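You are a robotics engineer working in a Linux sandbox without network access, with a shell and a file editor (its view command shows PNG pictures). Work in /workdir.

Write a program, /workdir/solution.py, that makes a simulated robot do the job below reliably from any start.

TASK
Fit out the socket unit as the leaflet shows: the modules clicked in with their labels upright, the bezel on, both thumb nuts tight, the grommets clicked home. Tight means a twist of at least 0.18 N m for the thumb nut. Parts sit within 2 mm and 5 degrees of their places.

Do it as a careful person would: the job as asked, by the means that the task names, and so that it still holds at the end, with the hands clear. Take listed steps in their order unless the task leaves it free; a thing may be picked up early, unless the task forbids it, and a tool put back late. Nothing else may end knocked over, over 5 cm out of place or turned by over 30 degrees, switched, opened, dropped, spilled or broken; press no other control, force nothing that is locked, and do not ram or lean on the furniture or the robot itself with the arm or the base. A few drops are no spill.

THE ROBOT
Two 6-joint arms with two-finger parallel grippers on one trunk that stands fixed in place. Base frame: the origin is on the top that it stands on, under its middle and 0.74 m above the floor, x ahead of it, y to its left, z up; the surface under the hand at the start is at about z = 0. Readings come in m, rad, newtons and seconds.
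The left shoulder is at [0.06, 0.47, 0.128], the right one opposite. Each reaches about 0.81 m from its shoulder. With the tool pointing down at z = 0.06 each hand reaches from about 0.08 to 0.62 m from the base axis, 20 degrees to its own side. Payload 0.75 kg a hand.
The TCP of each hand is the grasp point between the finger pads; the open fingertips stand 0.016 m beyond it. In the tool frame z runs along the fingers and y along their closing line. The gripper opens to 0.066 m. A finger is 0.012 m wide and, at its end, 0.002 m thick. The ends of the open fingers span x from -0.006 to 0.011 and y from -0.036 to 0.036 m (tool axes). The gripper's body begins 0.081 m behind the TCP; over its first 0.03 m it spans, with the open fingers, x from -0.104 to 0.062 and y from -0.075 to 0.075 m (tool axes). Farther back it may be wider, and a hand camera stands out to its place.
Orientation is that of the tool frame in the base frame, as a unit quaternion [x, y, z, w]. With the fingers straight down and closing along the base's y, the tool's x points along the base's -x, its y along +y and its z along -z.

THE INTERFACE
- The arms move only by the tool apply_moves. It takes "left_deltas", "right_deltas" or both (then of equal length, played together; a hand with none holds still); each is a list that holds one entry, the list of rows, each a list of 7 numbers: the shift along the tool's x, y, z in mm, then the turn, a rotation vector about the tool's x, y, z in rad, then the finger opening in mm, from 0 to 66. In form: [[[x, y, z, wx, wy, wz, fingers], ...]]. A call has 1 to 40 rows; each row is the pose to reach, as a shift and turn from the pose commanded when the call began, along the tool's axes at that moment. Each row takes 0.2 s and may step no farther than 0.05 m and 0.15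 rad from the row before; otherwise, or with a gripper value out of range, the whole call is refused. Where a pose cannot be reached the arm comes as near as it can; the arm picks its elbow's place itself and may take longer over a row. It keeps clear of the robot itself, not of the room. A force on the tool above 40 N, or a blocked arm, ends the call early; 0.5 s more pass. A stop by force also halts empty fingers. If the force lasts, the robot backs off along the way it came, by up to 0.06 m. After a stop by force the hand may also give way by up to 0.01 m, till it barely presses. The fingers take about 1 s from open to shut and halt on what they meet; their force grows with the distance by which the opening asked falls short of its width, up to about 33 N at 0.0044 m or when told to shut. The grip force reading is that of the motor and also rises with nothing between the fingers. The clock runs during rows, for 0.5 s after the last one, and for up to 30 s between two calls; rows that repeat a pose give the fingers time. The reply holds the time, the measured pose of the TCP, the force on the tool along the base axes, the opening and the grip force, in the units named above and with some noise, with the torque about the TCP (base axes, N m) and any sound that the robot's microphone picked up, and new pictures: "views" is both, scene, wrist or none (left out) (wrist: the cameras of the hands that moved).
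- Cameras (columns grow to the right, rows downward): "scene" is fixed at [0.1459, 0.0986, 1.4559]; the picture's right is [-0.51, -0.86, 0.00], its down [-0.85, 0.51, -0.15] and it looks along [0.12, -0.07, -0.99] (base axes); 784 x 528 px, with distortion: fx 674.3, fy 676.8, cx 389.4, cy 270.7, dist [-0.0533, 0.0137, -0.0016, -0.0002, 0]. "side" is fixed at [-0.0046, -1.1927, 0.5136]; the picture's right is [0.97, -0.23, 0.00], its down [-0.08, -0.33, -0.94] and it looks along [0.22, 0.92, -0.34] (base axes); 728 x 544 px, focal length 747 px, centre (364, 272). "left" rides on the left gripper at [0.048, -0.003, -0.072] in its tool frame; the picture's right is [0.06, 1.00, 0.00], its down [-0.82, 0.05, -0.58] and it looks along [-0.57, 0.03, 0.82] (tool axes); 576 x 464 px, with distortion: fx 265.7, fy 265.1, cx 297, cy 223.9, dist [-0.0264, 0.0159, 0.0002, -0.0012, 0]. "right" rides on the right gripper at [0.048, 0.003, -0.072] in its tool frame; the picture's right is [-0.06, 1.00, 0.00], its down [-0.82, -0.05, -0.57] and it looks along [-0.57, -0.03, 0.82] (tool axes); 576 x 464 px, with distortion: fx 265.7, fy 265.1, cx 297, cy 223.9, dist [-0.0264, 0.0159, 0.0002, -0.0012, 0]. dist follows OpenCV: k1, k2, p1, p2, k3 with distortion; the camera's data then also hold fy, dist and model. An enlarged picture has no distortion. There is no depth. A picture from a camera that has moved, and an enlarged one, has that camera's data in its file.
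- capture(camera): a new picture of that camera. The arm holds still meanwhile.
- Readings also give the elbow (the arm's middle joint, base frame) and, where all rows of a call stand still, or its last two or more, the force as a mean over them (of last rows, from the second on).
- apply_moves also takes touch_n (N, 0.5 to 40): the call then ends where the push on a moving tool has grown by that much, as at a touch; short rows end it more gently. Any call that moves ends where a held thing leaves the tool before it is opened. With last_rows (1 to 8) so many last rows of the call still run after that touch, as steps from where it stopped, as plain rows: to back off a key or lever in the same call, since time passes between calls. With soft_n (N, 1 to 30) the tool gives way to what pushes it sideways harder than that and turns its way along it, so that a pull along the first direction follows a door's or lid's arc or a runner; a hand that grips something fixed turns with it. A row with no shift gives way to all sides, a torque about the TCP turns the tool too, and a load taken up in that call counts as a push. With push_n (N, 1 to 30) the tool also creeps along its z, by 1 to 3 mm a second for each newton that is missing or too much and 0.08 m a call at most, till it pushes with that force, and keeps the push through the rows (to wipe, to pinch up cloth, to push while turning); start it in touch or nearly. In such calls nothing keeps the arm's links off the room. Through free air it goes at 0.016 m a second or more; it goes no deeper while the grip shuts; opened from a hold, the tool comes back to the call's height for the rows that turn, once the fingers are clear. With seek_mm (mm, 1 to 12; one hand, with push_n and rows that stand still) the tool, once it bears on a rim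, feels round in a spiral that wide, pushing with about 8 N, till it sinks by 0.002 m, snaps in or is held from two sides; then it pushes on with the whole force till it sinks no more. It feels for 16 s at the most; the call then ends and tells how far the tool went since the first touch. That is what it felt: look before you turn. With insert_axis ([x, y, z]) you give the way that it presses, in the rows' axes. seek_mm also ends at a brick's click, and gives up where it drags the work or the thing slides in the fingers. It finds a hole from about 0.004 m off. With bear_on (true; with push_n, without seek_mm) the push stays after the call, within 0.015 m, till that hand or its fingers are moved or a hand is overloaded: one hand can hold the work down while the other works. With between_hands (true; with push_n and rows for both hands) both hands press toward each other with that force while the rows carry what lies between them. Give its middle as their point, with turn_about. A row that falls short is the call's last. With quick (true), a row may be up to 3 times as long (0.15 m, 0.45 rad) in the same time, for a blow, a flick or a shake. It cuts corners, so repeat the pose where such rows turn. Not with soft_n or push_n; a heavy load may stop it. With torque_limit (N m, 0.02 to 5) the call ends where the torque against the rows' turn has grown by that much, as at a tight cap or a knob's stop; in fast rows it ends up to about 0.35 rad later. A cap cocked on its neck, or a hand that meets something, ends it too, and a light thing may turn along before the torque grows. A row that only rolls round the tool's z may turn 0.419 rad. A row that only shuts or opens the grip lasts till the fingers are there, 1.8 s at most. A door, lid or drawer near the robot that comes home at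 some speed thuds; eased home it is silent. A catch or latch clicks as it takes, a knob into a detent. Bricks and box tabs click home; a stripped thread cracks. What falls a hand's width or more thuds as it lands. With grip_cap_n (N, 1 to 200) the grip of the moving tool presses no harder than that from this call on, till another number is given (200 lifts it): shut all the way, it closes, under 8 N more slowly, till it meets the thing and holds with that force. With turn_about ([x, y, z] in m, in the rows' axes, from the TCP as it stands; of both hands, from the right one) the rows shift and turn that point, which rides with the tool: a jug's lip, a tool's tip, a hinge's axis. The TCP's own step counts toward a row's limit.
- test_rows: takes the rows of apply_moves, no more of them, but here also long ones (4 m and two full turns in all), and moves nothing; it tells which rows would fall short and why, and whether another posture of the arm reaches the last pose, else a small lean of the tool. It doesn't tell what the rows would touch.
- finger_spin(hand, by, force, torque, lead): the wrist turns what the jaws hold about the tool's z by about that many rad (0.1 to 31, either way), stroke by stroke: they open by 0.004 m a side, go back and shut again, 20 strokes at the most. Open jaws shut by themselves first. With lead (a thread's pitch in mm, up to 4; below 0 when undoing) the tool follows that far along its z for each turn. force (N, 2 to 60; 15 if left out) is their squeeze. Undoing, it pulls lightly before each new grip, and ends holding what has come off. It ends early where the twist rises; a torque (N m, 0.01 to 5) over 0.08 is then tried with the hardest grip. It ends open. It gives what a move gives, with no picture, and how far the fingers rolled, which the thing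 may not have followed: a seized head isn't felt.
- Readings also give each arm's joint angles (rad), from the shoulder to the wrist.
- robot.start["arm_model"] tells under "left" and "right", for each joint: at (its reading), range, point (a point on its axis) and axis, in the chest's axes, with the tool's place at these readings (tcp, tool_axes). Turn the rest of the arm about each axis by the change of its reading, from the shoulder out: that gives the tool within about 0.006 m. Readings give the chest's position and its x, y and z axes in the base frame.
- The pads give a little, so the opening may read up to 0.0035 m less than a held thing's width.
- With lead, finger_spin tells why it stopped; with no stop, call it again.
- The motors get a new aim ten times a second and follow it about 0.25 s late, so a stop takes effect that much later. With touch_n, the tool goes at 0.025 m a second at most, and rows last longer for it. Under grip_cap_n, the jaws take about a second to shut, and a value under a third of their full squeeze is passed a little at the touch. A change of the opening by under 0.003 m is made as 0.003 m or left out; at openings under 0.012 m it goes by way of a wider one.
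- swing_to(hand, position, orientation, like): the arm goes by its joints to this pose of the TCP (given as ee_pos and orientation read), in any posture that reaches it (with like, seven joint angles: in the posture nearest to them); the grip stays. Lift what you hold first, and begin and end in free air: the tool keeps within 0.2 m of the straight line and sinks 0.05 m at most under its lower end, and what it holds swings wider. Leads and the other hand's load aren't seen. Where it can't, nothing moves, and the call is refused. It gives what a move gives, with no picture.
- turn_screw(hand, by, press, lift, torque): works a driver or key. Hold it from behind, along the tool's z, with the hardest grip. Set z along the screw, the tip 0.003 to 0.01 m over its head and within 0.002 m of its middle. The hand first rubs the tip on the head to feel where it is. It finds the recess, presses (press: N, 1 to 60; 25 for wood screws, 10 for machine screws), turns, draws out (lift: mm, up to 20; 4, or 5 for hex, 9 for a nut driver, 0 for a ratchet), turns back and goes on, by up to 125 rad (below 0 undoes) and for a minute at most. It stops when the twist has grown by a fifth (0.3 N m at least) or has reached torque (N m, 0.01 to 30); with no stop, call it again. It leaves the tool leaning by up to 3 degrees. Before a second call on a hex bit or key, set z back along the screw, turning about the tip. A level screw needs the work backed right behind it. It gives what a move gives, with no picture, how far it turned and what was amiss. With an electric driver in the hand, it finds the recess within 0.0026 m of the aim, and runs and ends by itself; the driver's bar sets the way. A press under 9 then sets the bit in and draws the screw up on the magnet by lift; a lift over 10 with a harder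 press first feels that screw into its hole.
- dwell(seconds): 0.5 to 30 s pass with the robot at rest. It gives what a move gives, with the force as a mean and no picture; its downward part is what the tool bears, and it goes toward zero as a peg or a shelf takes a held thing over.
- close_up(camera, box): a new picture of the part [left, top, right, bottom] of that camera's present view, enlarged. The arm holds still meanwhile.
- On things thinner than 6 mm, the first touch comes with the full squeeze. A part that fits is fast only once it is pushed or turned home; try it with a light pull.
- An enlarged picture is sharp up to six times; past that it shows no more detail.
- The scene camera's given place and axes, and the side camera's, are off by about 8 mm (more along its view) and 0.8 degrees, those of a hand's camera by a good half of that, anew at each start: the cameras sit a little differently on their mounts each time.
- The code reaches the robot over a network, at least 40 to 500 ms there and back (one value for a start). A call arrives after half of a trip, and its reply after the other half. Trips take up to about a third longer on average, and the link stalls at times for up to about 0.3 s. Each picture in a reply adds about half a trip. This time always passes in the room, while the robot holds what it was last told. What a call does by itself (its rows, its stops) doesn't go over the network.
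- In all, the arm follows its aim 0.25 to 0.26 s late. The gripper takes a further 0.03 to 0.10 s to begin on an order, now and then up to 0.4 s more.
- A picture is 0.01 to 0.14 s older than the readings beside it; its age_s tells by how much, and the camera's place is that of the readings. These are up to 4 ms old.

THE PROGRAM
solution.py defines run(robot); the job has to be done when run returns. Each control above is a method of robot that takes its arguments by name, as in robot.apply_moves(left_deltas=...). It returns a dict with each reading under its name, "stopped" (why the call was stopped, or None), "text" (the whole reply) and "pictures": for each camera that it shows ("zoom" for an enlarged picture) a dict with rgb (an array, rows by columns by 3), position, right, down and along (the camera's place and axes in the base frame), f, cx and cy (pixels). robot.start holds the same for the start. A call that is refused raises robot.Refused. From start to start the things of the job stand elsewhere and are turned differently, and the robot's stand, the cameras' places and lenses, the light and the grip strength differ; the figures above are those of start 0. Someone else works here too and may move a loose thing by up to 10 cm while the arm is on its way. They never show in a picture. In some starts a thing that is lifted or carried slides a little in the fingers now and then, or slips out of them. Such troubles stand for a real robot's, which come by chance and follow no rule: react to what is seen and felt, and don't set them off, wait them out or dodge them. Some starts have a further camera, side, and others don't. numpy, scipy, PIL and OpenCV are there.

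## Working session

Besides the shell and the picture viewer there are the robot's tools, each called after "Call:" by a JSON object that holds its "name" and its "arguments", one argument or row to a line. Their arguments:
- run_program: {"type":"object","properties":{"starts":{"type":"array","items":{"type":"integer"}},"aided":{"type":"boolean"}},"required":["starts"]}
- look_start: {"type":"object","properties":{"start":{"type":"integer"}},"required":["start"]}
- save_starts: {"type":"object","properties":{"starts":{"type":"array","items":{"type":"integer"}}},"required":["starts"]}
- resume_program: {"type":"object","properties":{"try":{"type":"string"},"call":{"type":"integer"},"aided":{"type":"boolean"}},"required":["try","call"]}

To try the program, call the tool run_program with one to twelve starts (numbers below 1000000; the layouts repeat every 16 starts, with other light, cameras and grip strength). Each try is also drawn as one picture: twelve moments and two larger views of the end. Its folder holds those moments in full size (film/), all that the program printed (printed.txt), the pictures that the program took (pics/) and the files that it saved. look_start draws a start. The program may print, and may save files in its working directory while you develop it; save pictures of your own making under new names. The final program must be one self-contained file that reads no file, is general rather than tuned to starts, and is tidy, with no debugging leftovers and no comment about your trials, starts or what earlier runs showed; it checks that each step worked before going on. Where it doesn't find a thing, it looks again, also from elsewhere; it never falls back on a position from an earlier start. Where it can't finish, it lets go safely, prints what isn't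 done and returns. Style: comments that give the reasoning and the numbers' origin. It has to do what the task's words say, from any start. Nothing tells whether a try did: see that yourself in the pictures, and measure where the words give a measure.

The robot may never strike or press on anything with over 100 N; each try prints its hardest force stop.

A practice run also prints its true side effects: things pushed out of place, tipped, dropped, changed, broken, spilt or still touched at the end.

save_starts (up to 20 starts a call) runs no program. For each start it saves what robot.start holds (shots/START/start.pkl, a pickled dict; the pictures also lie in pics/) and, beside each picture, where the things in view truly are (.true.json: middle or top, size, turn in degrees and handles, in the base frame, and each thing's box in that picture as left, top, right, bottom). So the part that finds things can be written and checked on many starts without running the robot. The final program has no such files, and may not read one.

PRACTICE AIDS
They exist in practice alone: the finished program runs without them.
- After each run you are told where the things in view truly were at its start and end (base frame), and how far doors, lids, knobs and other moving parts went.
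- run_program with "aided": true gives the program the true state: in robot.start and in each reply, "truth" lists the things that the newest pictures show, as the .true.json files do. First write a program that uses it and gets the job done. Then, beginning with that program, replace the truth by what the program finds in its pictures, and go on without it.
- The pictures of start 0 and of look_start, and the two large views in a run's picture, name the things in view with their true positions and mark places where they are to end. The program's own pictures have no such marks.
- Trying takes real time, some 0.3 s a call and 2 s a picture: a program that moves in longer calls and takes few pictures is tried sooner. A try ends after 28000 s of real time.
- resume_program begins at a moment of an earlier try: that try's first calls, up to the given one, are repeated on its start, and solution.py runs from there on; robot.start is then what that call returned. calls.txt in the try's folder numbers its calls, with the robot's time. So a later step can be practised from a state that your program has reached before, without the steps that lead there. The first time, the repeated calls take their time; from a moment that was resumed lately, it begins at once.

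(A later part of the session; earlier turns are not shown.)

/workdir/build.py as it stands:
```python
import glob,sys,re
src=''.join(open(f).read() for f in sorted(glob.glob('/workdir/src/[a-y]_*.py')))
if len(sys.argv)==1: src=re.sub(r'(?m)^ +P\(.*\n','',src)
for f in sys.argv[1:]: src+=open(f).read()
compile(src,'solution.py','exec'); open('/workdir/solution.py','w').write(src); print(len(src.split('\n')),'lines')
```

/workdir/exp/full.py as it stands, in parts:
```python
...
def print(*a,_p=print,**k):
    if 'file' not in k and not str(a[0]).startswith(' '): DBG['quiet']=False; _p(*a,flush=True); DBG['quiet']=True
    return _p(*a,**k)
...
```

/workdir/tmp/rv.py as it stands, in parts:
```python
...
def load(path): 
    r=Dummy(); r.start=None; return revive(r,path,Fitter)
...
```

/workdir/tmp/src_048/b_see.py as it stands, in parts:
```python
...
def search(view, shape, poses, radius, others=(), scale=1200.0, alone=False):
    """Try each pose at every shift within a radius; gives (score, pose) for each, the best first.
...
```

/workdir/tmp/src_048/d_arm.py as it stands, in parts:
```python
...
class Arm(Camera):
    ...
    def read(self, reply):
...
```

Call:
{"name": "run_program", "arguments": {
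  "starts": [104,105,106,107,108,109,110,111,112,113,114,124]
}}

```text
start 104: the program ran to its end; ended at 2137 s after 1112 calls; force stops 0; side effects: none; picture: runs/048_start104/film.png
truly, at the start (base frame, m): socket unit housing middle [0.21, 0.065, 0.033], turned 89.0 degrees; bezel middle [0.428, 0.01, 0.019], turned -108.0 degrees; mains socket module middle [0.267, 0.436, 0.02], turned 3.0 degrees; mains socket module middle [0.105, 0.273, 0.02], turned -143.0 degrees; switch module middle [0.457, 0.478, 0.02], turned -73.0 degrees; charging module middle [0.167, -0.133, 0.011], turned 12.0 degrees; laptop module middle [0.461, -0.266, 0.011], turned 173.0 degrees; video module middle [0.289, 0.249, 0.011], turned -57.0 degrees; network module middle [0.312, -0.183, 0.011], turned 109.0 degrees; network module middle [0.49, -0.192, 0.011], turned -14.0 degrees; audio module middle [0.219, -0.279, 0.011], turned 49.0 degrees; thumb nut middle [0.239, -0.116, 0.007], turned -133.0 degrees; cable grommet middle [0.455, 0.245, 0.014], turned -6.0 degrees; thumb nut middle [0.403, -0.214, 0.007], turned 36.0 degrees; cable grommet middle [0.391, 0.252, 0.014], turned -62.0 degrees; bezel rest middle [0.428, 0.01, 0.007], turned -108.0 degrees
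truly, at the end (base frame, m): socket unit housing middle [0.21, 0.065, 0.033], turned 89.0 degrees; bezel middle [0.21, 0.064, 0.05], turned 89.0 degrees; mains socket module middle [0.186, 0.065, 0.035], turned -91.0 degrees; mains socket module middle [0.186, 0.019, 0.035], turned -91.0 degrees; switch module middle [0.187, 0.111, 0.035], turned 89.0 degrees; charging module middle [0.232, 0.007, 0.035], turned 89.0 degrees; laptop module middle [0.233, 0.03, 0.035], turned 89.0 degrees; video module middle [0.233, 0.053, 0.035], turned 89.0 degrees; network module middle [0.234, 0.076, 0.035], turned 89.0 degrees; network module middle [0.234, 0.099, 0.035], turned 89.0 degrees; audio module middle [0.234, 0.122, 0.035], turned 89.0 degrees; thumb nut middle [0.239, -0.036, 0.061], turned 123.0 degrees; cable grommet middle [0.182, -0.035, 0.049], turned -56.0 degrees; thumb nut middle [0.243, 0.164, 0.061], turned 36.0 degrees; cable grommet middle [0.186, 0.165, 0.049], turned -83.0 degrees
Trying anew: the left arm fell short of its goal.
Trying anew: the second thumb nut isn't where it was.
The socket unit is fitted out.

start 105: the program ran to its end; ended at 2288 s after 1135 calls; force stops 0; side effects: none; picture: runs/048_start105/film.png
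truly, at the start (base frame, m): socket unit housing middle [0.232, -0.009, 0.033], turned -85.0 degrees; bezel middle [0.419, 0.064, 0.019], turned -95.0 degrees; mains socket module middle [0.144, 0.283, 0.02], turned 150.0 degrees; mains socket module middle [0.093, 0.117, 0.02], turned 50.0 degrees; switch module middle [0.401, 0.336, 0.02], turned -158.0 degrees; charging module middle [0.194, -0.255, 0.011], turned -8.0 degrees; laptop module middle [0.166, -0.353, 0.011], turned -12.0 degrees; video module middle [0.282, 0.191, 0.011], turned -44.0 degrees; network module middle [0.322, -0.213, 0.011], turned -137.0 degrees; network module middle [0.3, -0.38, 0.011], turned -101.0 degrees; audio module middle [0.461, -0.126, 0.011], turned -52.0 degrees; thumb nut middle [0.387, -0.147, 0.007], turned 77.0 degrees; cable grommet middle [0.394, 0.432, 0.014], turned 56.0 degrees; thumb nut middle [0.313, -0.283, 0.007], turned 155.0 degrees; cable grommet middle [0.311, 0.358, 0.014], turned -151.0 degrees; bezel rest middle [0.419, 0.064, 0.007], turned -95.0 degrees
truly, at the end (base frame, m): socket unit housing middle [0.232, -0.008, 0.033], turned -85.0 degrees; bezel middle [0.231, -0.008, 0.05], turned -85.0 degrees; mains socket module middle [0.255, -0.006, 0.035], turned 95.0 degrees; mains socket module middle [0.251, 0.039, 0.035], turned 95.0 degrees; switch module middle [0.259, -0.052, 0.035], turned -85.0 degrees; charging module middle [0.203, 0.047, 0.035], turned -85.0 degrees; laptop module middle [0.205, 0.024, 0.035], turned -85.0 degrees; video module middle [0.207, 0.001, 0.035], turned -85.0 degrees; network module middle [0.209, -0.022, 0.035], turned -85.0 degrees; network module middle [0.211, -0.045, 0.035], turned -85.0 degrees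; audio module middle [0.213, -0.068, 0.035], turned -85.0 degrees; thumb nut middle [0.192, 0.088, 0.061], turned -109.0 degrees; cable grommet middle [0.249, 0.093, 0.049], turned -6.0 degrees; thumb nut middle [0.209, -0.111, 0.061], turned 178.0 degrees; cable grommet middle [0.266, -0.106, 0.049], turned 124.0 degrees
Trying anew: the fingers missed the first thumb nut.
The socket unit is fitted out.

start 106: the program ran to its end; ended at 2352 s after 1287 calls; force stops 0; side effects: none; picture: runs/048_start106/film.png
truly, at the start (base frame, m): socket unit housing middle [0.159, 0.045, 0.033], turned -105.0 degrees; bezel middle [0.374, -0.025, 0.019], turned -94.0 degrees; mains socket module middle [0.299, 0.184, 0.02], turned -177.0 degrees; mains socket module middle [0.367, 0.154, 0.02], turned -97.0 degrees; switch module middle [0.039, 0.303, 0.02], turned -149.0 degrees; charging module middle [0.251, -0.162, 0.011], turned 95.0 degrees; laptop module middle [0.229, -0.357, 0.011], turned -46.0 degrees; video module middle [0.403, 0.262, 0.011], turned -93.0 degrees; network module middle [0.066, -0.198, 0.011], turned -25.0 degrees; network module middle [0.415, -0.335, 0.011], turned -84.0 degrees; audio module middle [0.142, -0.207, 0.011], turned 176.0 degrees; thumb nut middle [0.233, -0.249, 0.007], turned -61.0 degrees; cable grommet middle [0.006, 0.164, 0.014], turned -65.0 degrees; thumb nut middle [0.325, -0.247, 0.007], turned 79.0 degrees; cable grommet middle [0.255, 0.368, 0.014], turned -127.0 degrees; bezel rest middle [0.374, -0.025, 0.007], turned -94.0 degrees
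truly, at the end (base frame, m): socket unit housing middle [0.159, 0.045, 0.033], turned -105.0 degrees; bezel middle [0.159, 0.045, 0.05], turned -105.0 degrees; mains socket module middle [0.182, 0.039, 0.035], turned 75.0 degrees; mains socket module middle [0.193, 0.083, 0.035], turned -105.0 degrees; switch module middle [0.17, -0.006, 0.035], turned -105.0 degrees; charging module middle [0.151, 0.106, 0.035], turned -105.0 degrees; laptop module middle [0.145, 0.084, 0.035], turned -105.0 degrees; video module middle [0.139, 0.062, 0.035], turned -105.0 degrees; network module middle [0.133, 0.04, 0.035], turned -105.0 degrees; network module middle [0.127, 0.017, 0.035], turned -105.0 degrees; audio module middle [0.121, -0.005, 0.035], turned -105.0 degrees; thumb nut middle [0.154, 0.149, 0.061], turned -99.0 degrees; cable grommet middle [0.159, -0.059, 0.049], turned -24.0 degrees; thumb nut middle [0.103, -0.044, 0.061], turned 52.0 degrees; cable grommet middle [0.209, 0.135, 0.049], turned 179.0 degrees
Trying anew: the first mains module isn't where it was.
Trying anew: the right arm fell short of its goal.
Trying anew: the right arm was stopped: stopped in row 14 (right hand): the held thing left the tool; the commanded pose is now the measured one.
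Trying anew: the right arm was stopped: stopped in row 1 (right hand): the held thing left the tool; the commanded pose is now the measured one.
The socket unit is fitted out.

start 107: the program ran to its end; ended at 2184 s after 1145 calls; force stops 1, the hardest at 40 N; side effects: none; picture: runs/048_start107/film.png
truly, at the start (base frame, m): socket unit housing middle [0.209, 0.077, 0.033], turned -64.0 degrees; bezel middle [0.45, 0.112, 0.019], turned -89.0 degrees; mains socket module middle [0.243, 0.462, 0.02], turned -137.0 degrees; mains socket module middle [0.298, 0.297, 0.02], turned -91.0 degrees; switch module middle [0.37, 0.291, 0.02], turned -86.0 degrees; charging module middle [0.39, -0.066, 0.011], turned 3.0 degrees; laptop module middle [0.228, -0.275, 0.011], turned -77.0 degrees; video module middle [0.261, 0.38, 0.011], turned 15.0 degrees; network module middle [0.46, -0.083, 0.011], turned -168.0 degrees; network module middle [0.233, -0.192, 0.011], turned 64.0 degrees; audio module middle [0.301, -0.296, 0.011], turned -174.0 degrees; thumb nut middle [0.346, -0.137, 0.007], turned 87.0 degrees; cable grommet middle [0.171, 0.28, 0.014], turned -177.0 degrees; thumb nut middle [0.373, -0.227, 0.007], turned -98.0 degrees; cable grommet middle [0.461, 0.487, 0.014], turned 3.0 degrees; bezel rest middle [0.45, 0.112, 0.007], turned -89.0 degrees
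truly, at the end (base frame, m): socket unit housing middle [0.208, 0.077, 0.033], turned -64.0 degrees; bezel middle [0.208, 0.077, 0.05], turned -63.0 degrees; mains socket module middle [0.23, 0.088, 0.035], turned 116.0 degrees; mains socket module middle [0.209, 0.129, 0.035], turned -64.0 degrees; switch module middle [0.25, 0.046, 0.035], turned -64.0 degrees; charging module middle [0.162, 0.118, 0.035], turned -64.0 degrees; laptop module middle [0.172, 0.098, 0.035], turned -64.0 degrees; video module middle [0.182, 0.077, 0.035], turned -64.0 degrees; network module middle [0.193, 0.056, 0.035], turned -64.0 degrees; network module middle [0.203, 0.036, 0.035], turned -64.0 degrees; audio module middle [0.213, 0.015, 0.035], turned -64.0 degrees; thumb nut middle [0.136, 0.153, 0.061], turned 131.0 degrees; cable grommet middle [0.187, 0.178, 0.049], turned 164.0 degrees; thumb nut middle [0.225, -0.026, 0.061], turned -152.0 degrees; cable grommet middle [0.276, -0.001, 0.049], turned -61.0 degrees
Trying anew: the fingers missed the charging module.
The socket unit is fitted out.

start 108: the program ran to its end; ended at 1903 s after 1075 calls; force stops 2, the hardest at 44 N; side effects: none; picture: runs/048_start108/film.png
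truly, at the start (base frame, m): socket unit housing middle [0.194, -0.152, 0.033], turned -103.0 degrees; bezel middle [0.456, -0.09, 0.019], turned -89.0 degrees; mains socket module middle [0.139, 0.244, 0.02], turned -151.0 degrees; mains socket module middle [0.304, 0.076, 0.02], turned -57.0 degrees; switch module middle [0.509, 0.221, 0.02], turned 163.0 degrees; charging module middle [0.151, -0.338, 0.011], turned 88.0 degrees; laptop module middle [0.325, -0.047, 0.011], turned 176.0 degrees; video module middle [0.349, 0.161, 0.011], turned 13.0 degrees; network module middle [0.259, -0.49, 0.011], turned -52.0 degrees; network module middle [0.422, -0.36, 0.011], turned -94.0 degrees; audio module middle [0.387, -0.479, 0.011], turned 159.0 degrees; thumb nut middle [0.34, -0.12, 0.007], turned -96.0 degrees; cable grommet middle [0.322, 0.303, 0.014], turned 84.0 degrees; thumb nut middle [0.433, -0.277, 0.007], turned -117.0 degrees; cable grommet middle [0.19, 0.049, 0.014], turned -48.0 degrees; bezel rest middle [0.456, -0.09, 0.007], turned -89.0 degrees
truly, at the end (base frame, m): socket unit housing middle [0.194, -0.153, 0.033], turned -103.0 degrees; bezel middle [0.193, -0.153, 0.05], turned -103.0 degrees; mains socket module middle [0.217, -0.158, 0.035], turned 77.0 degrees; mains socket module middle [0.227, -0.113, 0.035], turned -102.0 degrees; switch module middle [0.207, -0.203, 0.035], turned -103.0 degrees; charging module middle [0.184, -0.091, 0.035], turned -103.0 degrees; laptop module middle [0.179, -0.114, 0.035], turned -103.0 degrees; video module middle [0.174, -0.136, 0.035], turned -103.0 degrees; network module middle [0.169, -0.159, 0.035], turned -103.0 degrees; network module middle [0.163, -0.181, 0.035], turned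 -103.0 degrees; audio module middle [0.158, -0.204, 0.035], turned -103.0 degrees; thumb nut middle [0.142, -0.243, 0.061], turned -156.0 degrees; cable grommet middle [0.197, -0.256, 0.049], turned 11.0 degrees; thumb nut middle [0.186, -0.048, 0.061], turned -86.0 degrees; cable grommet middle [0.242, -0.061, 0.049], turned -64.0 degrees
The socket unit is fitted out.

start 109: the program ran to its end; ended at 2144 s after 1130 calls; force stops 0; side effects: none; picture: runs/048_start109/film.png
truly, at the start (base frame, m): socket unit housing middle [0.207, -0.019, 0.033], turned -60.0 degrees; bezel middle [0.434, -0.063, 0.019], turned -87.0 degrees; mains socket module middle [0.398, 0.272, 0.02], turned -3.0 degrees; mains socket module middle [0.142, 0.309, 0.02], turned 79.0 degrees; switch module middle [0.135, 0.185, 0.02], turned -40.0 degrees; charging module middle [0.411, -0.363, 0.011], turned 91.0 degrees; laptop module middle [0.34, -0.317, 0.011], turned -16.0 degrees; video module middle [0.3, 0.182, 0.011], turned 112.0 degrees; network module middle [0.313, -0.238, 0.011], turned 49.0 degrees; network module middle [0.112, -0.204, 0.011], turned -141.0 degrees; audio module middle [0.194, -0.327, 0.011], turned 155.0 degrees; thumb nut middle [0.454, -0.422, 0.007], turned 97.0 degrees; cable grommet middle [0.51, 0.115, 0.014], turned 3.0 degrees; thumb nut middle [0.458, -0.236, 0.007], turned 123.0 degrees; cable grommet middle [0.346, 0.398, 0.014], turned 112.0 degrees; bezel rest middle [0.434, -0.063, 0.007], turned -87.0 degrees
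truly, at the end (base frame, m): socket unit housing middle [0.207, -0.019, 0.033], turned -60.0 degrees; bezel middle [0.206, -0.019, 0.05], turned -59.0 degrees; mains socket module middle [0.227, -0.007, 0.035], turned -60.0 degrees; mains socket module middle [0.204, 0.032, 0.035], turned 120.0 degrees; switch module middle [0.251, -0.047, 0.035], turned -60.0 degrees; charging module middle [0.158, 0.019, 0.035], turned -60.0 degrees; laptop module middle [0.169, -0.001, 0.035], turned -60.0 degrees; video module middle [0.181, -0.021, 0.035], turned -60.0 degrees; network module middle [0.193, -0.041, 0.035], turned -60.0 degrees; network module middle [0.204, -0.061, 0.035], turned -60.0 degrees; audio module middle [0.216, -0.081, 0.035], turned -60.0 degrees; thumb nut middle [0.231, -0.121, 0.061], turned 87.0 degrees; cable grommet middle [0.179, 0.08, 0.049], turned -121.0 degrees; thumb nut middle [0.13, 0.051, 0.061], turned 144.0 degrees; cable grommet middle [0.28, -0.092, 0.049], turned -165.0 degrees
Trying anew: the right arm was stopped: stopped in row 4 (right hand): the held thing left the tool; the commanded pose is now the measured one.
The socket unit is fitted out.

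start 110: the program ran to its end; ended at 1959 s after 1079 calls; force stops 0; side effects: none; picture: runs/048_start110/film.png
truly, at the start (base frame, m): socket unit housing middle [0.129, 0.07, 0.033], turned -90.0 degrees; bezel middle [0.336, -0.047, 0.019], turned -92.0 degrees; mains socket module middle [0.52, 0.244, 0.02], turned -46.0 degrees; mains socket module middle [0.255, 0.374, 0.02], turned 8.0 degrees; switch module middle [0.364, 0.201, 0.02], turned -3.0 degrees; charging module middle [0.131, -0.199, 0.011], turned -126.0 degrees; laptop module middle [0.452, -0.187, 0.011], turned -170.0 degrees; video module middle [0.435, 0.225, 0.011], turned -162.0 degrees; network module middle [0.35, -0.241, 0.011], turned 132.0 degrees; network module middle [0.235, -0.228, 0.011], turned 13.0 degrees; audio module middle [0.307, -0.328, 0.011], turned -43.0 degrees; thumb nut middle [0.138, -0.335, 0.007], turned -106.0 degrees; cable grommet middle [0.253, 0.153, 0.014], turned -54.0 degrees; thumb nut middle [0.092, -0.105, 0.007], turned -128.0 degrees; cable grommet middle [0.251, 0.226, 0.014], turned -101.0 degrees; bezel rest middle [0.336, -0.047, 0.007], turned -92.0 degrees
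truly, at the end (base frame, m): socket unit housing middle [0.129, 0.07, 0.033], turned -90.0 degrees; bezel middle [0.13, 0.07, 0.05], turned -90.0 degrees; mains socket module middle [0.153, 0.069, 0.035], turned -90.0 degrees; mains socket module middle [0.153, 0.115, 0.035], turned -90.0 degrees; switch module middle [0.153, 0.023, 0.035], turned -90.0 degrees; charging module middle [0.106, 0.127, 0.035], turned -90.0 degrees; laptop module middle [0.106, 0.104, 0.035], turned -90.0 degrees; video module middle [0.106, 0.081, 0.035], turned -90.0 degrees; network module middle [0.106, 0.058, 0.035], turned -90.0 degrees; network module middle [0.106, 0.035, 0.035], turned -90.0 degrees; audio module middle [0.105, 0.012, 0.035], turned -90.0 degrees; thumb nut middle [0.099, 0.17, 0.061], turned -103.0 degrees; cable grommet middle [0.156, 0.169, 0.049], turned -20.0 degrees; thumb nut middle [0.098, -0.03, 0.061], turned -118.0 degrees; cable grommet middle [0.155, -0.031, 0.049], turned -134.0 degrees
Trying anew: the left arm was stopped: stopped in row 4 (left hand): the held thing left the tool; the commanded pose is now the measured one.
The socket unit is fitted out.

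start 111: the program ran to its end; ended at 2194 s after 1155 calls; force stops 1, the hardest at 40 N; side effects: none; picture: runs/048_start111/film.png
truly, at the start (base frame, m): socket unit housing middle [0.175, 0.0, 0.033], turned -90.0 degrees; bezel middle [0.343, 0.025, 0.019], turned -98.0 degrees; mains socket module middle [0.038, 0.175, 0.02], turned 151.0 degrees; mains socket module middle [0.219, 0.311, 0.02], turned 94.0 degrees; switch module middle [0.382, 0.273, 0.02], turned 157.0 degrees; charging module middle [0.314, -0.269, 0.011], turned 22.0 degrees; laptop module middle [0.38, -0.191, 0.011], turned 157.0 degrees; video module middle [0.286, 0.297, 0.011], turned -161.0 degrees; network module middle [0.076, -0.337, 0.011], turned -69.0 degrees; network module middle [0.231, -0.352, 0.011], turned 138.0 degrees; audio module middle [0.144, -0.243, 0.011], turned -100.0 degrees; thumb nut middle [0.077, -0.104, 0.007], turned -77.0 degrees; cable grommet middle [0.213, 0.223, 0.014], turned -112.0 degrees; thumb nut middle [0.41, -0.273, 0.007], turned -17.0 degrees; cable grommet middle [0.424, 0.373, 0.014], turned 114.0 degrees; bezel rest middle [0.343, 0.025, 0.007], turned -98.0 degrees
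truly, at the end (base frame, m): socket unit housing middle [0.175, 0.0, 0.033], turned -90.0 degrees; bezel middle [0.174, 0.0, 0.05], turned -90.0 degrees; mains socket module middle [0.198, 0.046, 0.035], turned 90.0 degrees; mains socket module middle [0.198, 0.0, 0.035], turned 90.0 degrees; switch module middle [0.198, -0.046, 0.035], turned -90.0 degrees; charging module middle [0.151, 0.057, 0.035], turned -90.0 degrees; laptop module middle [0.151, 0.034, 0.035], turned -90.0 degrees; video module middle [0.151, 0.011, 0.035], turned -90.0 degrees; network module middle [0.151, -0.012, 0.035], turned -90.0 degrees; network module middle [0.151, -0.035, 0.035], turned -90.0 degrees; audio module middle [0.151, -0.058, 0.035], turned -90.0 degrees; thumb nut middle [0.144, -0.1, 0.061], turned 100.0 degrees; cable grommet middle [0.201, -0.1, 0.049], turned -112.0 degrees; thumb nut middle [0.144, 0.1, 0.061], turned -135.0 degrees; cable grommet middle [0.201, 0.1, 0.049], turned 48.0 degrees
The socket unit is fitted out.

start 112: the program ran to its end; ended at 1862 s after 1010 calls; force stops 0; side effects: none; picture: runs/048_start112/film.png
truly, at the start (base frame, m): socket unit housing middle [0.206, -0.048, 0.033], turned 140.0 degrees; bezel middle [0.458, 0.002, 0.019], turned -80.0 degrees; mains socket module middle [0.275, 0.257, 0.02], turned -133.0 degrees; mains socket module middle [0.38, 0.399, 0.02], turned -104.0 degrees; switch module middle [0.354, 0.245, 0.02], turned 59.0 degrees; charging module middle [0.387, -0.336, 0.011], turned -89.0 degrees; laptop module middle [0.476, -0.189, 0.011], turned 85.0 degrees; video module middle [0.458, 0.206, 0.011], turned -99.0 degrees; network module middle [0.241, -0.355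, 0.011], turned 166.0 degrees; network module middle [0.248, -0.265, 0.011], turned -1.0 degrees; audio module middle [0.463, -0.319, 0.011], turned -67.0 degrees; thumb nut middle [0.127, -0.274, 0.007], turned 79.0 degrees; cable grommet middle [0.527, 0.295, 0.014], turned -19.0 degrees; thumb nut middle [0.42, -0.388, 0.007], turned 173.0 degrees; cable grommet middle [0.294, 0.121, 0.014], turned 79.0 degrees; bezel rest middle [0.458, 0.002, 0.007], turned -80.0 degrees
truly, at the end (base frame, m): socket unit housing middle [0.206, -0.049, 0.033], turned 140.0 degrees; bezel middle [0.207, -0.049, 0.05], turned 140.0 degrees; mains socket module middle [0.226, -0.096, 0.035], turned 140.0 degrees; mains socket module middle [0.191, -0.067, 0.035], turned 140.0 degrees; switch module middle [0.156, -0.037, 0.035], turned 140.0 degrees; charging module middle [0.265, -0.068, 0.035], turned 140.0 degrees; laptop module middle [0.248, -0.053, 0.035], turned 140.0 degrees; video module middle [0.23, -0.038, 0.035], turned 140.0 degrees; network module middle [0.212, -0.023, 0.035], turned 140.0 degrees; network module middle [0.195, -0.009, 0.035], turned 140.0 degrees; audio module middle [0.177, 0.006, 0.035], turned 140.0 degrees; thumb nut middle [0.303, -0.089, 0.061], turned 36.0 degrees; cable grommet middle [0.266, -0.133, 0.049], turned -90.0 degrees; thumb nut middle [0.149, 0.039, 0.061], turned -173.0 degrees; cable grommet middle [0.113, -0.005, 0.049], turned 65.0 degrees
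The socket unit is fitted out.

start 113: the program ran to its end; ended at 1883 s after 1087 calls; force stops 0; side effects: none; picture: runs/048_start113/film.png
truly, at the start (base frame, m): socket unit housing middle [0.235, -0.08, 0.033], turned -88.0 degrees; bezel middle [0.46, -0.16, 0.019], turned -79.0 degrees; mains socket module middle [0.368, 0.058, 0.02], turned 4.0 degrees; mains socket module middle [0.225, 0.126, 0.02], turned 81.0 degrees; switch module middle [0.34, 0.282, 0.02], turned -88.0 degrees; charging module middle [0.366, -0.526, 0.011], turned -54.0 degrees; laptop module middle [0.213, -0.351, 0.011], turned -91.0 degrees; video module middle [0.431, 0.142, 0.011], turned -37.0 degrees; network module middle [0.285, -0.279, 0.011], turned 37.0 degrees; network module middle [0.47, -0.47, 0.011], turned 169.0 degrees; audio module middle [0.098, -0.239, 0.011], turned 37.0 degrees; thumb nut middle [0.421, -0.351, 0.007], turned -179.0 degrees; cable grommet middle [0.454, 0.052, 0.014], turned 45.0 degrees; thumb nut middle [0.404, -0.449, 0.007], turned 90.0 degrees; cable grommet middle [0.541, 0.091, 0.014], turned 140.0 degrees; module carton middle [0.675, 0.33, 0.055], turned -93.0 degrees
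truly, at the end (base frame, m): socket unit housing middle [0.235, -0.08, 0.033], turned -88.0 degrees; bezel middle [0.234, -0.079, 0.05], turned -88.0 degrees; mains socket module middle [0.259, -0.079, 0.035], turned -88.0 degrees; mains socket module middle [0.257, -0.033, 0.035], turned 92.0 degrees; switch module middle [0.26, -0.125, 0.035], turned -88.0 degrees; charging module middle [0.21, -0.023, 0.035], turned -88.0 degrees; laptop module middle [0.21, -0.046, 0.035], turned -88.0 degrees; video module middle [0.211, -0.069, 0.035], turned -88.0 degrees; network module middle [0.212, -0.092, 0.035], turned -88.0 degrees; network module middle [0.213, -0.115, 0.035], turned -88.0 degrees; audio module middle [0.213, -0.138, 0.035], turned -89.0 degrees; thumb nut middle [0.201, 0.019, 0.061], turned -141.0 degrees; cable grommet middle [0.264, -0.179, 0.049], turned 45.0 degrees; thumb nut middle [0.207, -0.18, 0.061], turned 131.0 degrees; cable grommet middle [0.258, 0.021, 0.049], turned 105.0 degrees
The socket unit is fitted out.

start 114: the program ran to its end; ended at 1934 s after 1141 calls; force stops 1, the hardest at 40 N; side effects: none; picture: runs/048_start114/film.png
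truly, at the start (base frame, m): socket unit housing middle [0.164, 0.053, 0.033], turned 76.0 degrees; bezel middle [0.424, 0.091, 0.019], turned -93.0 degrees; mains socket module middle [0.47, 0.398, 0.02], turned -162.0 degrees; mains socket module middle [0.115, 0.269, 0.02], turned -70.0 degrees; switch module middle [0.343, 0.307, 0.02], turned -9.0 degrees; charging module middle [0.368, -0.133, 0.011], turned 59.0 degrees; laptop module middle [0.283, -0.128, 0.011], turned -156.0 degrees; video module middle [0.323, 0.383, 0.011], turned 155.0 degrees; network module middle [0.367, -0.232, 0.011], turned 144.0 degrees; network module middle [0.091, -0.287, 0.011], turned -86.0 degrees; audio module middle [0.089, -0.13, 0.011], turned 22.0 degrees; thumb nut middle [0.281, -0.266, 0.007], turned 41.0 degrees; cable grommet middle [0.494, 0.284, 0.014], turned -70.0 degrees; thumb nut middle [0.337, -0.336, 0.007], turned -133.0 degrees; cable grommet middle [0.273, 0.3, 0.014], turned -32.0 degrees; bezel rest middle [0.424, 0.091, 0.007], turned -93.0 degrees
truly, at the end (base frame, m): socket unit housing middle [0.164, 0.054, 0.033], turned 76.0 degrees; bezel middle [0.165, 0.054, 0.05], turned 76.0 degrees; mains socket module middle [0.141, 0.059, 0.035], turned 76.0 degrees; mains socket module middle [0.13, 0.015, 0.035], turned -104.0 degrees; switch module middle [0.153, 0.104, 0.035], turned 76.0 degrees; charging module middle [0.173, -0.008, 0.035], turned 76.0 degrees; laptop module middle [0.179, 0.014, 0.035], turned 76.0 degrees; video module middle [0.184, 0.037, 0.035], turned 76.0 degrees; network module middle [0.19, 0.059, 0.035], turned 76.0 degrees; network module middle [0.195, 0.081, 0.035], turned 76.0 degrees; audio module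 middle [0.201, 0.104, 0.035], turned 76.0 degrees; thumb nut middle [0.17, -0.051, 0.061], turned 19.0 degrees; cable grommet middle [0.115, -0.037, 0.049], turned -168.0 degrees; thumb nut middle [0.219, 0.143, 0.061], turned -128.0 degrees; cable grommet middle [0.163, 0.157, 0.049], turned -61.0 degrees
Trying anew: the left arm was stopped: stopped in row 1 (left hand): the held thing left the tool; the commanded pose is now the measured one.
Trying anew: the left arm was stopped: stopped in row 5 (left hand): the held thing left the tool; the commanded pose is now the measured one.
The socket unit is fitted out.

start 124: the program ran to its end; ended at 1985 s after 1113 calls; force stops 0; side effects: none; picture: runs/048_start124/film.png
truly, at the start (base frame, m): socket unit housing middle [0.194, -0.152, 0.033], turned -103.0 degrees; bezel middle [0.456, -0.09, 0.019], turned -89.0 degrees; mains socket module middle [0.139, 0.244, 0.02], turned -151.0 degrees; mains socket module middle [0.304, 0.076, 0.02], turned -57.0 degrees; switch module middle [0.509, 0.221, 0.02], turned 163.0 degrees; charging module middle [0.151, -0.338, 0.011], turned 88.0 degrees; laptop module middle [0.325, -0.047, 0.011], turned 176.0 degrees; video module middle [0.349, 0.161, 0.011], turned 13.0 degrees; network module middle [0.259, -0.49, 0.011], turned -52.0 degrees; network module middle [0.422, -0.36, 0.011], turned -94.0 degrees; audio module middle [0.387, -0.479, 0.011], turned 159.0 degrees; thumb nut middle [0.34, -0.12, 0.007], turned -96.0 degrees; cable grommet middle [0.322, 0.303, 0.014], turned 84.0 degrees; thumb nut middle [0.433, -0.277, 0.007], turned -117.0 degrees; cable grommet middle [0.19, 0.049, 0.014], turned -48.0 degrees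; bezel rest middle [0.456, -0.09, 0.007], turned -89.0 degrees
truly, at the end (base frame, m): socket unit housing middle [0.194, -0.153, 0.033], turned -103.0 degrees; bezel middle [0.193, -0.152, 0.05], turned -103.0 degrees; mains socket module middle [0.217, -0.158, 0.035], turned 77.0 degrees; mains socket module middle [0.227, -0.113, 0.035], turned -103.0 degrees; switch module middle [0.206, -0.203, 0.035], turned -103.0 degrees; charging module middle [0.184, -0.091, 0.035], turned -103.0 degrees; laptop module middle [0.179, -0.114, 0.035], turned -103.0 degrees; video module middle [0.173, -0.136, 0.035], turned -103.0 degrees; network module middle [0.168, -0.159, 0.035], turned -103.0 degrees; network module middle [0.163, -0.181, 0.035], turned -103.0 degrees; audio module middle [0.158, -0.204, 0.035], turned -103.0 degrees; thumb nut middle [0.186, -0.048, 0.061], turned -86.0 degrees; cable grommet middle [0.241, -0.061, 0.049], turned 34.0 degrees; thumb nut middle [0.141, -0.243, 0.061], turned -83.0 degrees; cable grommet middle [0.197, -0.256, 0.049], turned -87.0 degrees
Trying anew: the audio module isn't where it was.
The socket unit is fitted out.
```

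```bash
cd /workdir; cat > tmp/chk.py <<'E'
import pickle,glob,re,sys,numpy as np
for d in sorted(glob.glob('runs/%s_*'%sys.argv[1])):
    log=pickle.load(open(d+'/log.pkl','rb')); out=open(d+'/out.txt').read()
    marks=[(m.group(1),int(m.group(2))) for m in re.finditer(r'== (.*?) (?:True |False )?call (\d+)',out)]
    s=[]
    for (_,a),(n,b) in zip(marks,marks[1:]):
        s.append(str(sum('snap' in r['text'] for _,_,r,_ in log[a:b])))
    odd=set()
    for _,_,r,_ in log:
        for l in r['text'].split('\n'):
            if re.search('hear|sound|crack|thud',l): odd.add(l[:60])
    tw=[t for t in re.findall(r'twists \[(.*?)\]',out,re.S)]
    print(d[-8:],''.join(s),[ ' '.join(t.split()[-3:]) for t in tw if float(t.split()[-1])>.25],odd if len(sys.argv)>2 else [o for o in odd if 'snap' not in o])
E
timeout 200 python tmp/chk.py 048; timeout 200 python tmp/chk.py 047; grep -n "measure first mains" runs/048_start112/out.txt; head -12 runs/048_start112/calls.txt >/dev/null; python - <<'E'
import pickle,glob,os
log=pickle.load(open('/workdir/runs/048_start112/log.pkl','rb'))
fs=[f for f in sorted(glob.glob('/workdir/runs/048_start112/pics/*.png'),key=lambda f:int(os.path.basename(f).split('_')[0]))]
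print([os.path.basename(f) for f in fs[45:62]], os.path.basename(fs[-1]))
E
```

```text
start104 11111111100011 ['0.31 0.3 0.36', '0.25 0.34 0.43'] []
start105 11111111100011 ['0.27 0.28 0.36', '0.24 0.32 0.33'] []
start106 11111111100011 ['0. 0.32 0.35', '0.26 0.31 0.35'] []
start107 11111111100011 ['0.26 0.32 0.39', '0.27 0.32 0.36'] []
start108 11111111100011 ['0. 0.29 0.39', '0.27 0.37 0.39'] []
start109 11111111100011 ['0.25 0.29 0.36', '0.35 0.27 0.45'] []
start110 11111111100011 ['0.3 0.33 0.31', '0.26 0.31 0.36'] []
start111 11111111100011 ['0.25 0.28 0.44', '0.25 0.3 0.37'] []
start112 11111111100011 ['0.22 0.34 0.34', '0.3 0.34 0.47'] []
start113 11111111100011 ['0.26 0.3 0.35', '0.36 0.27 0.43'] []
start114 11111111100011 ['0.3 0.32 0.33', '0.29 0.3 0.37'] []
start124 11111111100011 ['0.26 0.33 0.4', '0.25 0.28 0.37'] []
start100 11111111100011 ['0.32 0.3 0.36', '0.24 0.33 0.36'] []
start101 11111111100011 ['0.29 0.35 0.39', '0. 0.31 0.37'] []
start102 11111111100011 ['0.17 0.24 0.41', '0.3 0.31 0.41'] []
start103 11111111100011 ['0.28 0.35 0.34', '0. 0.3 0.39'] []
_start92  [] []
_start93 11111111100011 ['0.25 0.34 0.37', '0.15 0.3 0.41'] []
_start94 11111111100011 ['0.26 0.33 0.4', '0.25 0.3 0.35'] []
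_start95 11111111100011 ['0.31 0.3 0.35', '0.23 0.35 0.31'] []
_start96 11111111100011 ['0.28 0.29 0.41', '0.31 0.31 0.33'] []
_start97 11111111100011 ['0.22 0.33 0.38', '0.1 0.24 0.42'] []
_start98 11111111100011 ['0.28 0.28 0.39', '0.3 0.32 0.36'] []
_start99 11111111100011 ['0.27 0.36 0.39', '0.27 0.31 0.33'] []
30:    28 measure first mains module 0.79 [-1.84  0.08 -0.84  0.03 -0.07  0.04]
32:    29 measure first mains module 0.79 [ 0.35  0.62  1.46 -0.03  0.05 -0.03]
['143_scene.png', '145_zoom.png', '151_zoom.png', '156_left.png', '159_zoom.png', '162_zoom.png', '168_zoom.png', '179_right.png', '181_zoom.png', '195_scene.png', '197_zoom.png', '199_scene.png', '201_zoom.png', '207_zoom.png', '212_left.png', '215_zoom.png', '218_zoom.png'] 1054_zoom.png
```

```bash
cd /workdir && ls && python build.py && python tmp/unused.py solution.py; wc solution.py; ls runs/048_start112/pics | tail -5
```

```text
build.py
dev.py
ed.py
exp
pics
runs
shots
solution.py
src
start0
tmp
tools_mont.py
2232 lines
unused: ['run', '_']
undefined: set()
  2231  15228 115339 solution.py
988_left.png
991_zoom.json
991_zoom.png
997_zoom.json
997_zoom.png
```

View /workdir/runs/048_start112/film.png

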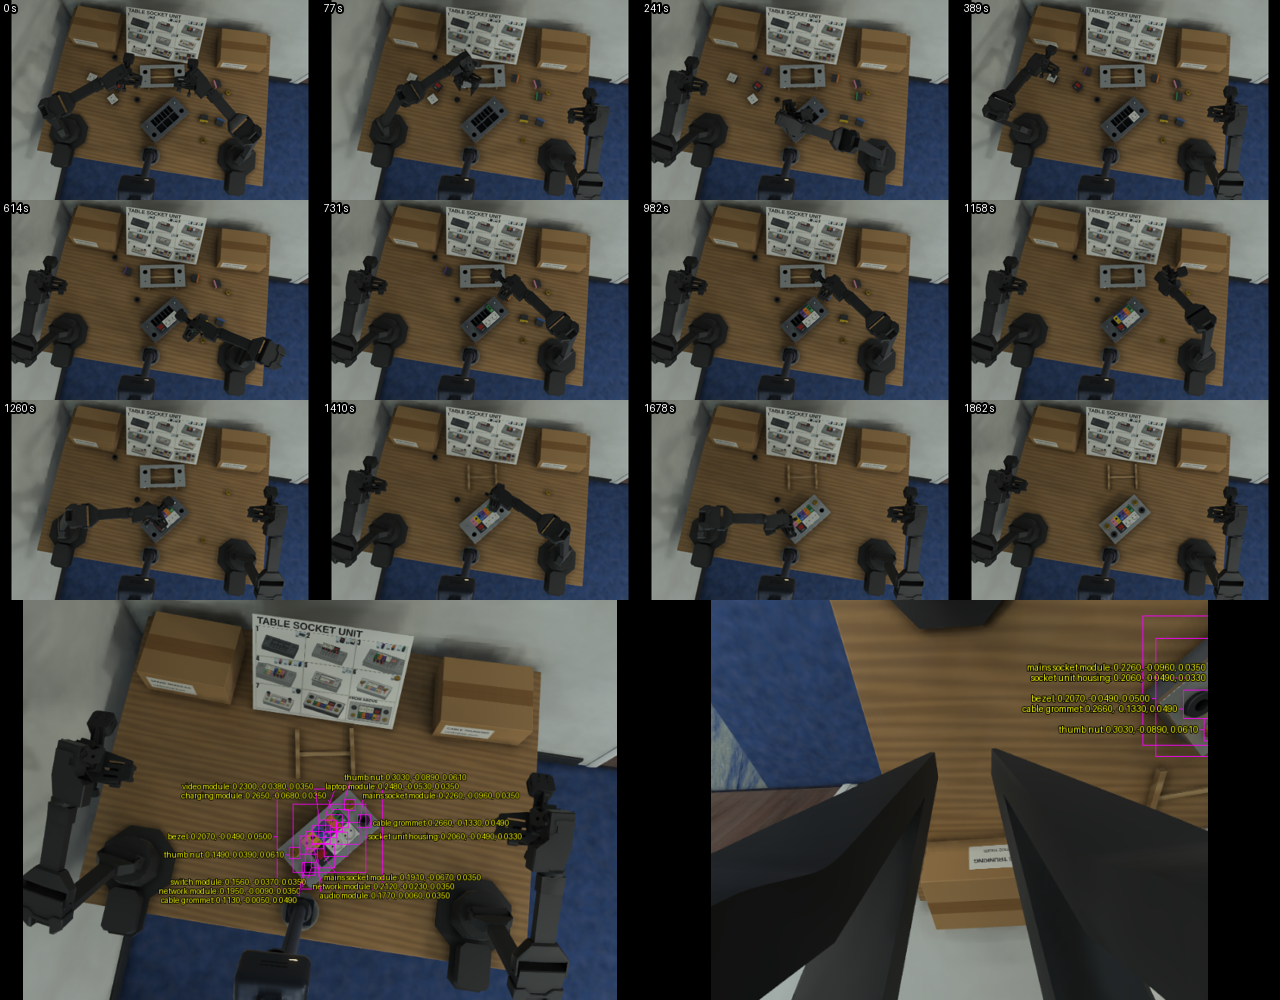

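```bash
cd /workdir && ls runs/048_start112/pics/*zoom.png | sed 's/.*\///' | sort -n | tail -8; ls runs/048_start112/pics/*zoom.png | sed 's/.*\///' | sort -n | head -30 | tr '\n' ' '
```

```text
1000_zoom.png
1011_zoom.png
1024_zoom.png
1030_zoom.png
1036_zoom.png
1043_zoom.png
1047_zoom.png
1054_zoom.png
004_zoom.png 025_zoom.png 032_zoom.png 038_zoom.png 043_zoom.png 049_zoom.png 055_zoom.png 059_zoom.png 079_zoom.png 085_zoom.png 090_zoom.png 096_zoom.png 101_zoom.png 106_zoom.png 111_zoom.png 116_zoom.png 119_zoom.png 120_zoom.png 121_zoom.png 122_zoom.png 123_zoom.png 124_zoom.png 125_zoom.png 126_zoom.png 128_zoom.png 129_zoom.png 130_zoom.png 131_zoom.png 132_zoom.png 133_zoom.png 
```

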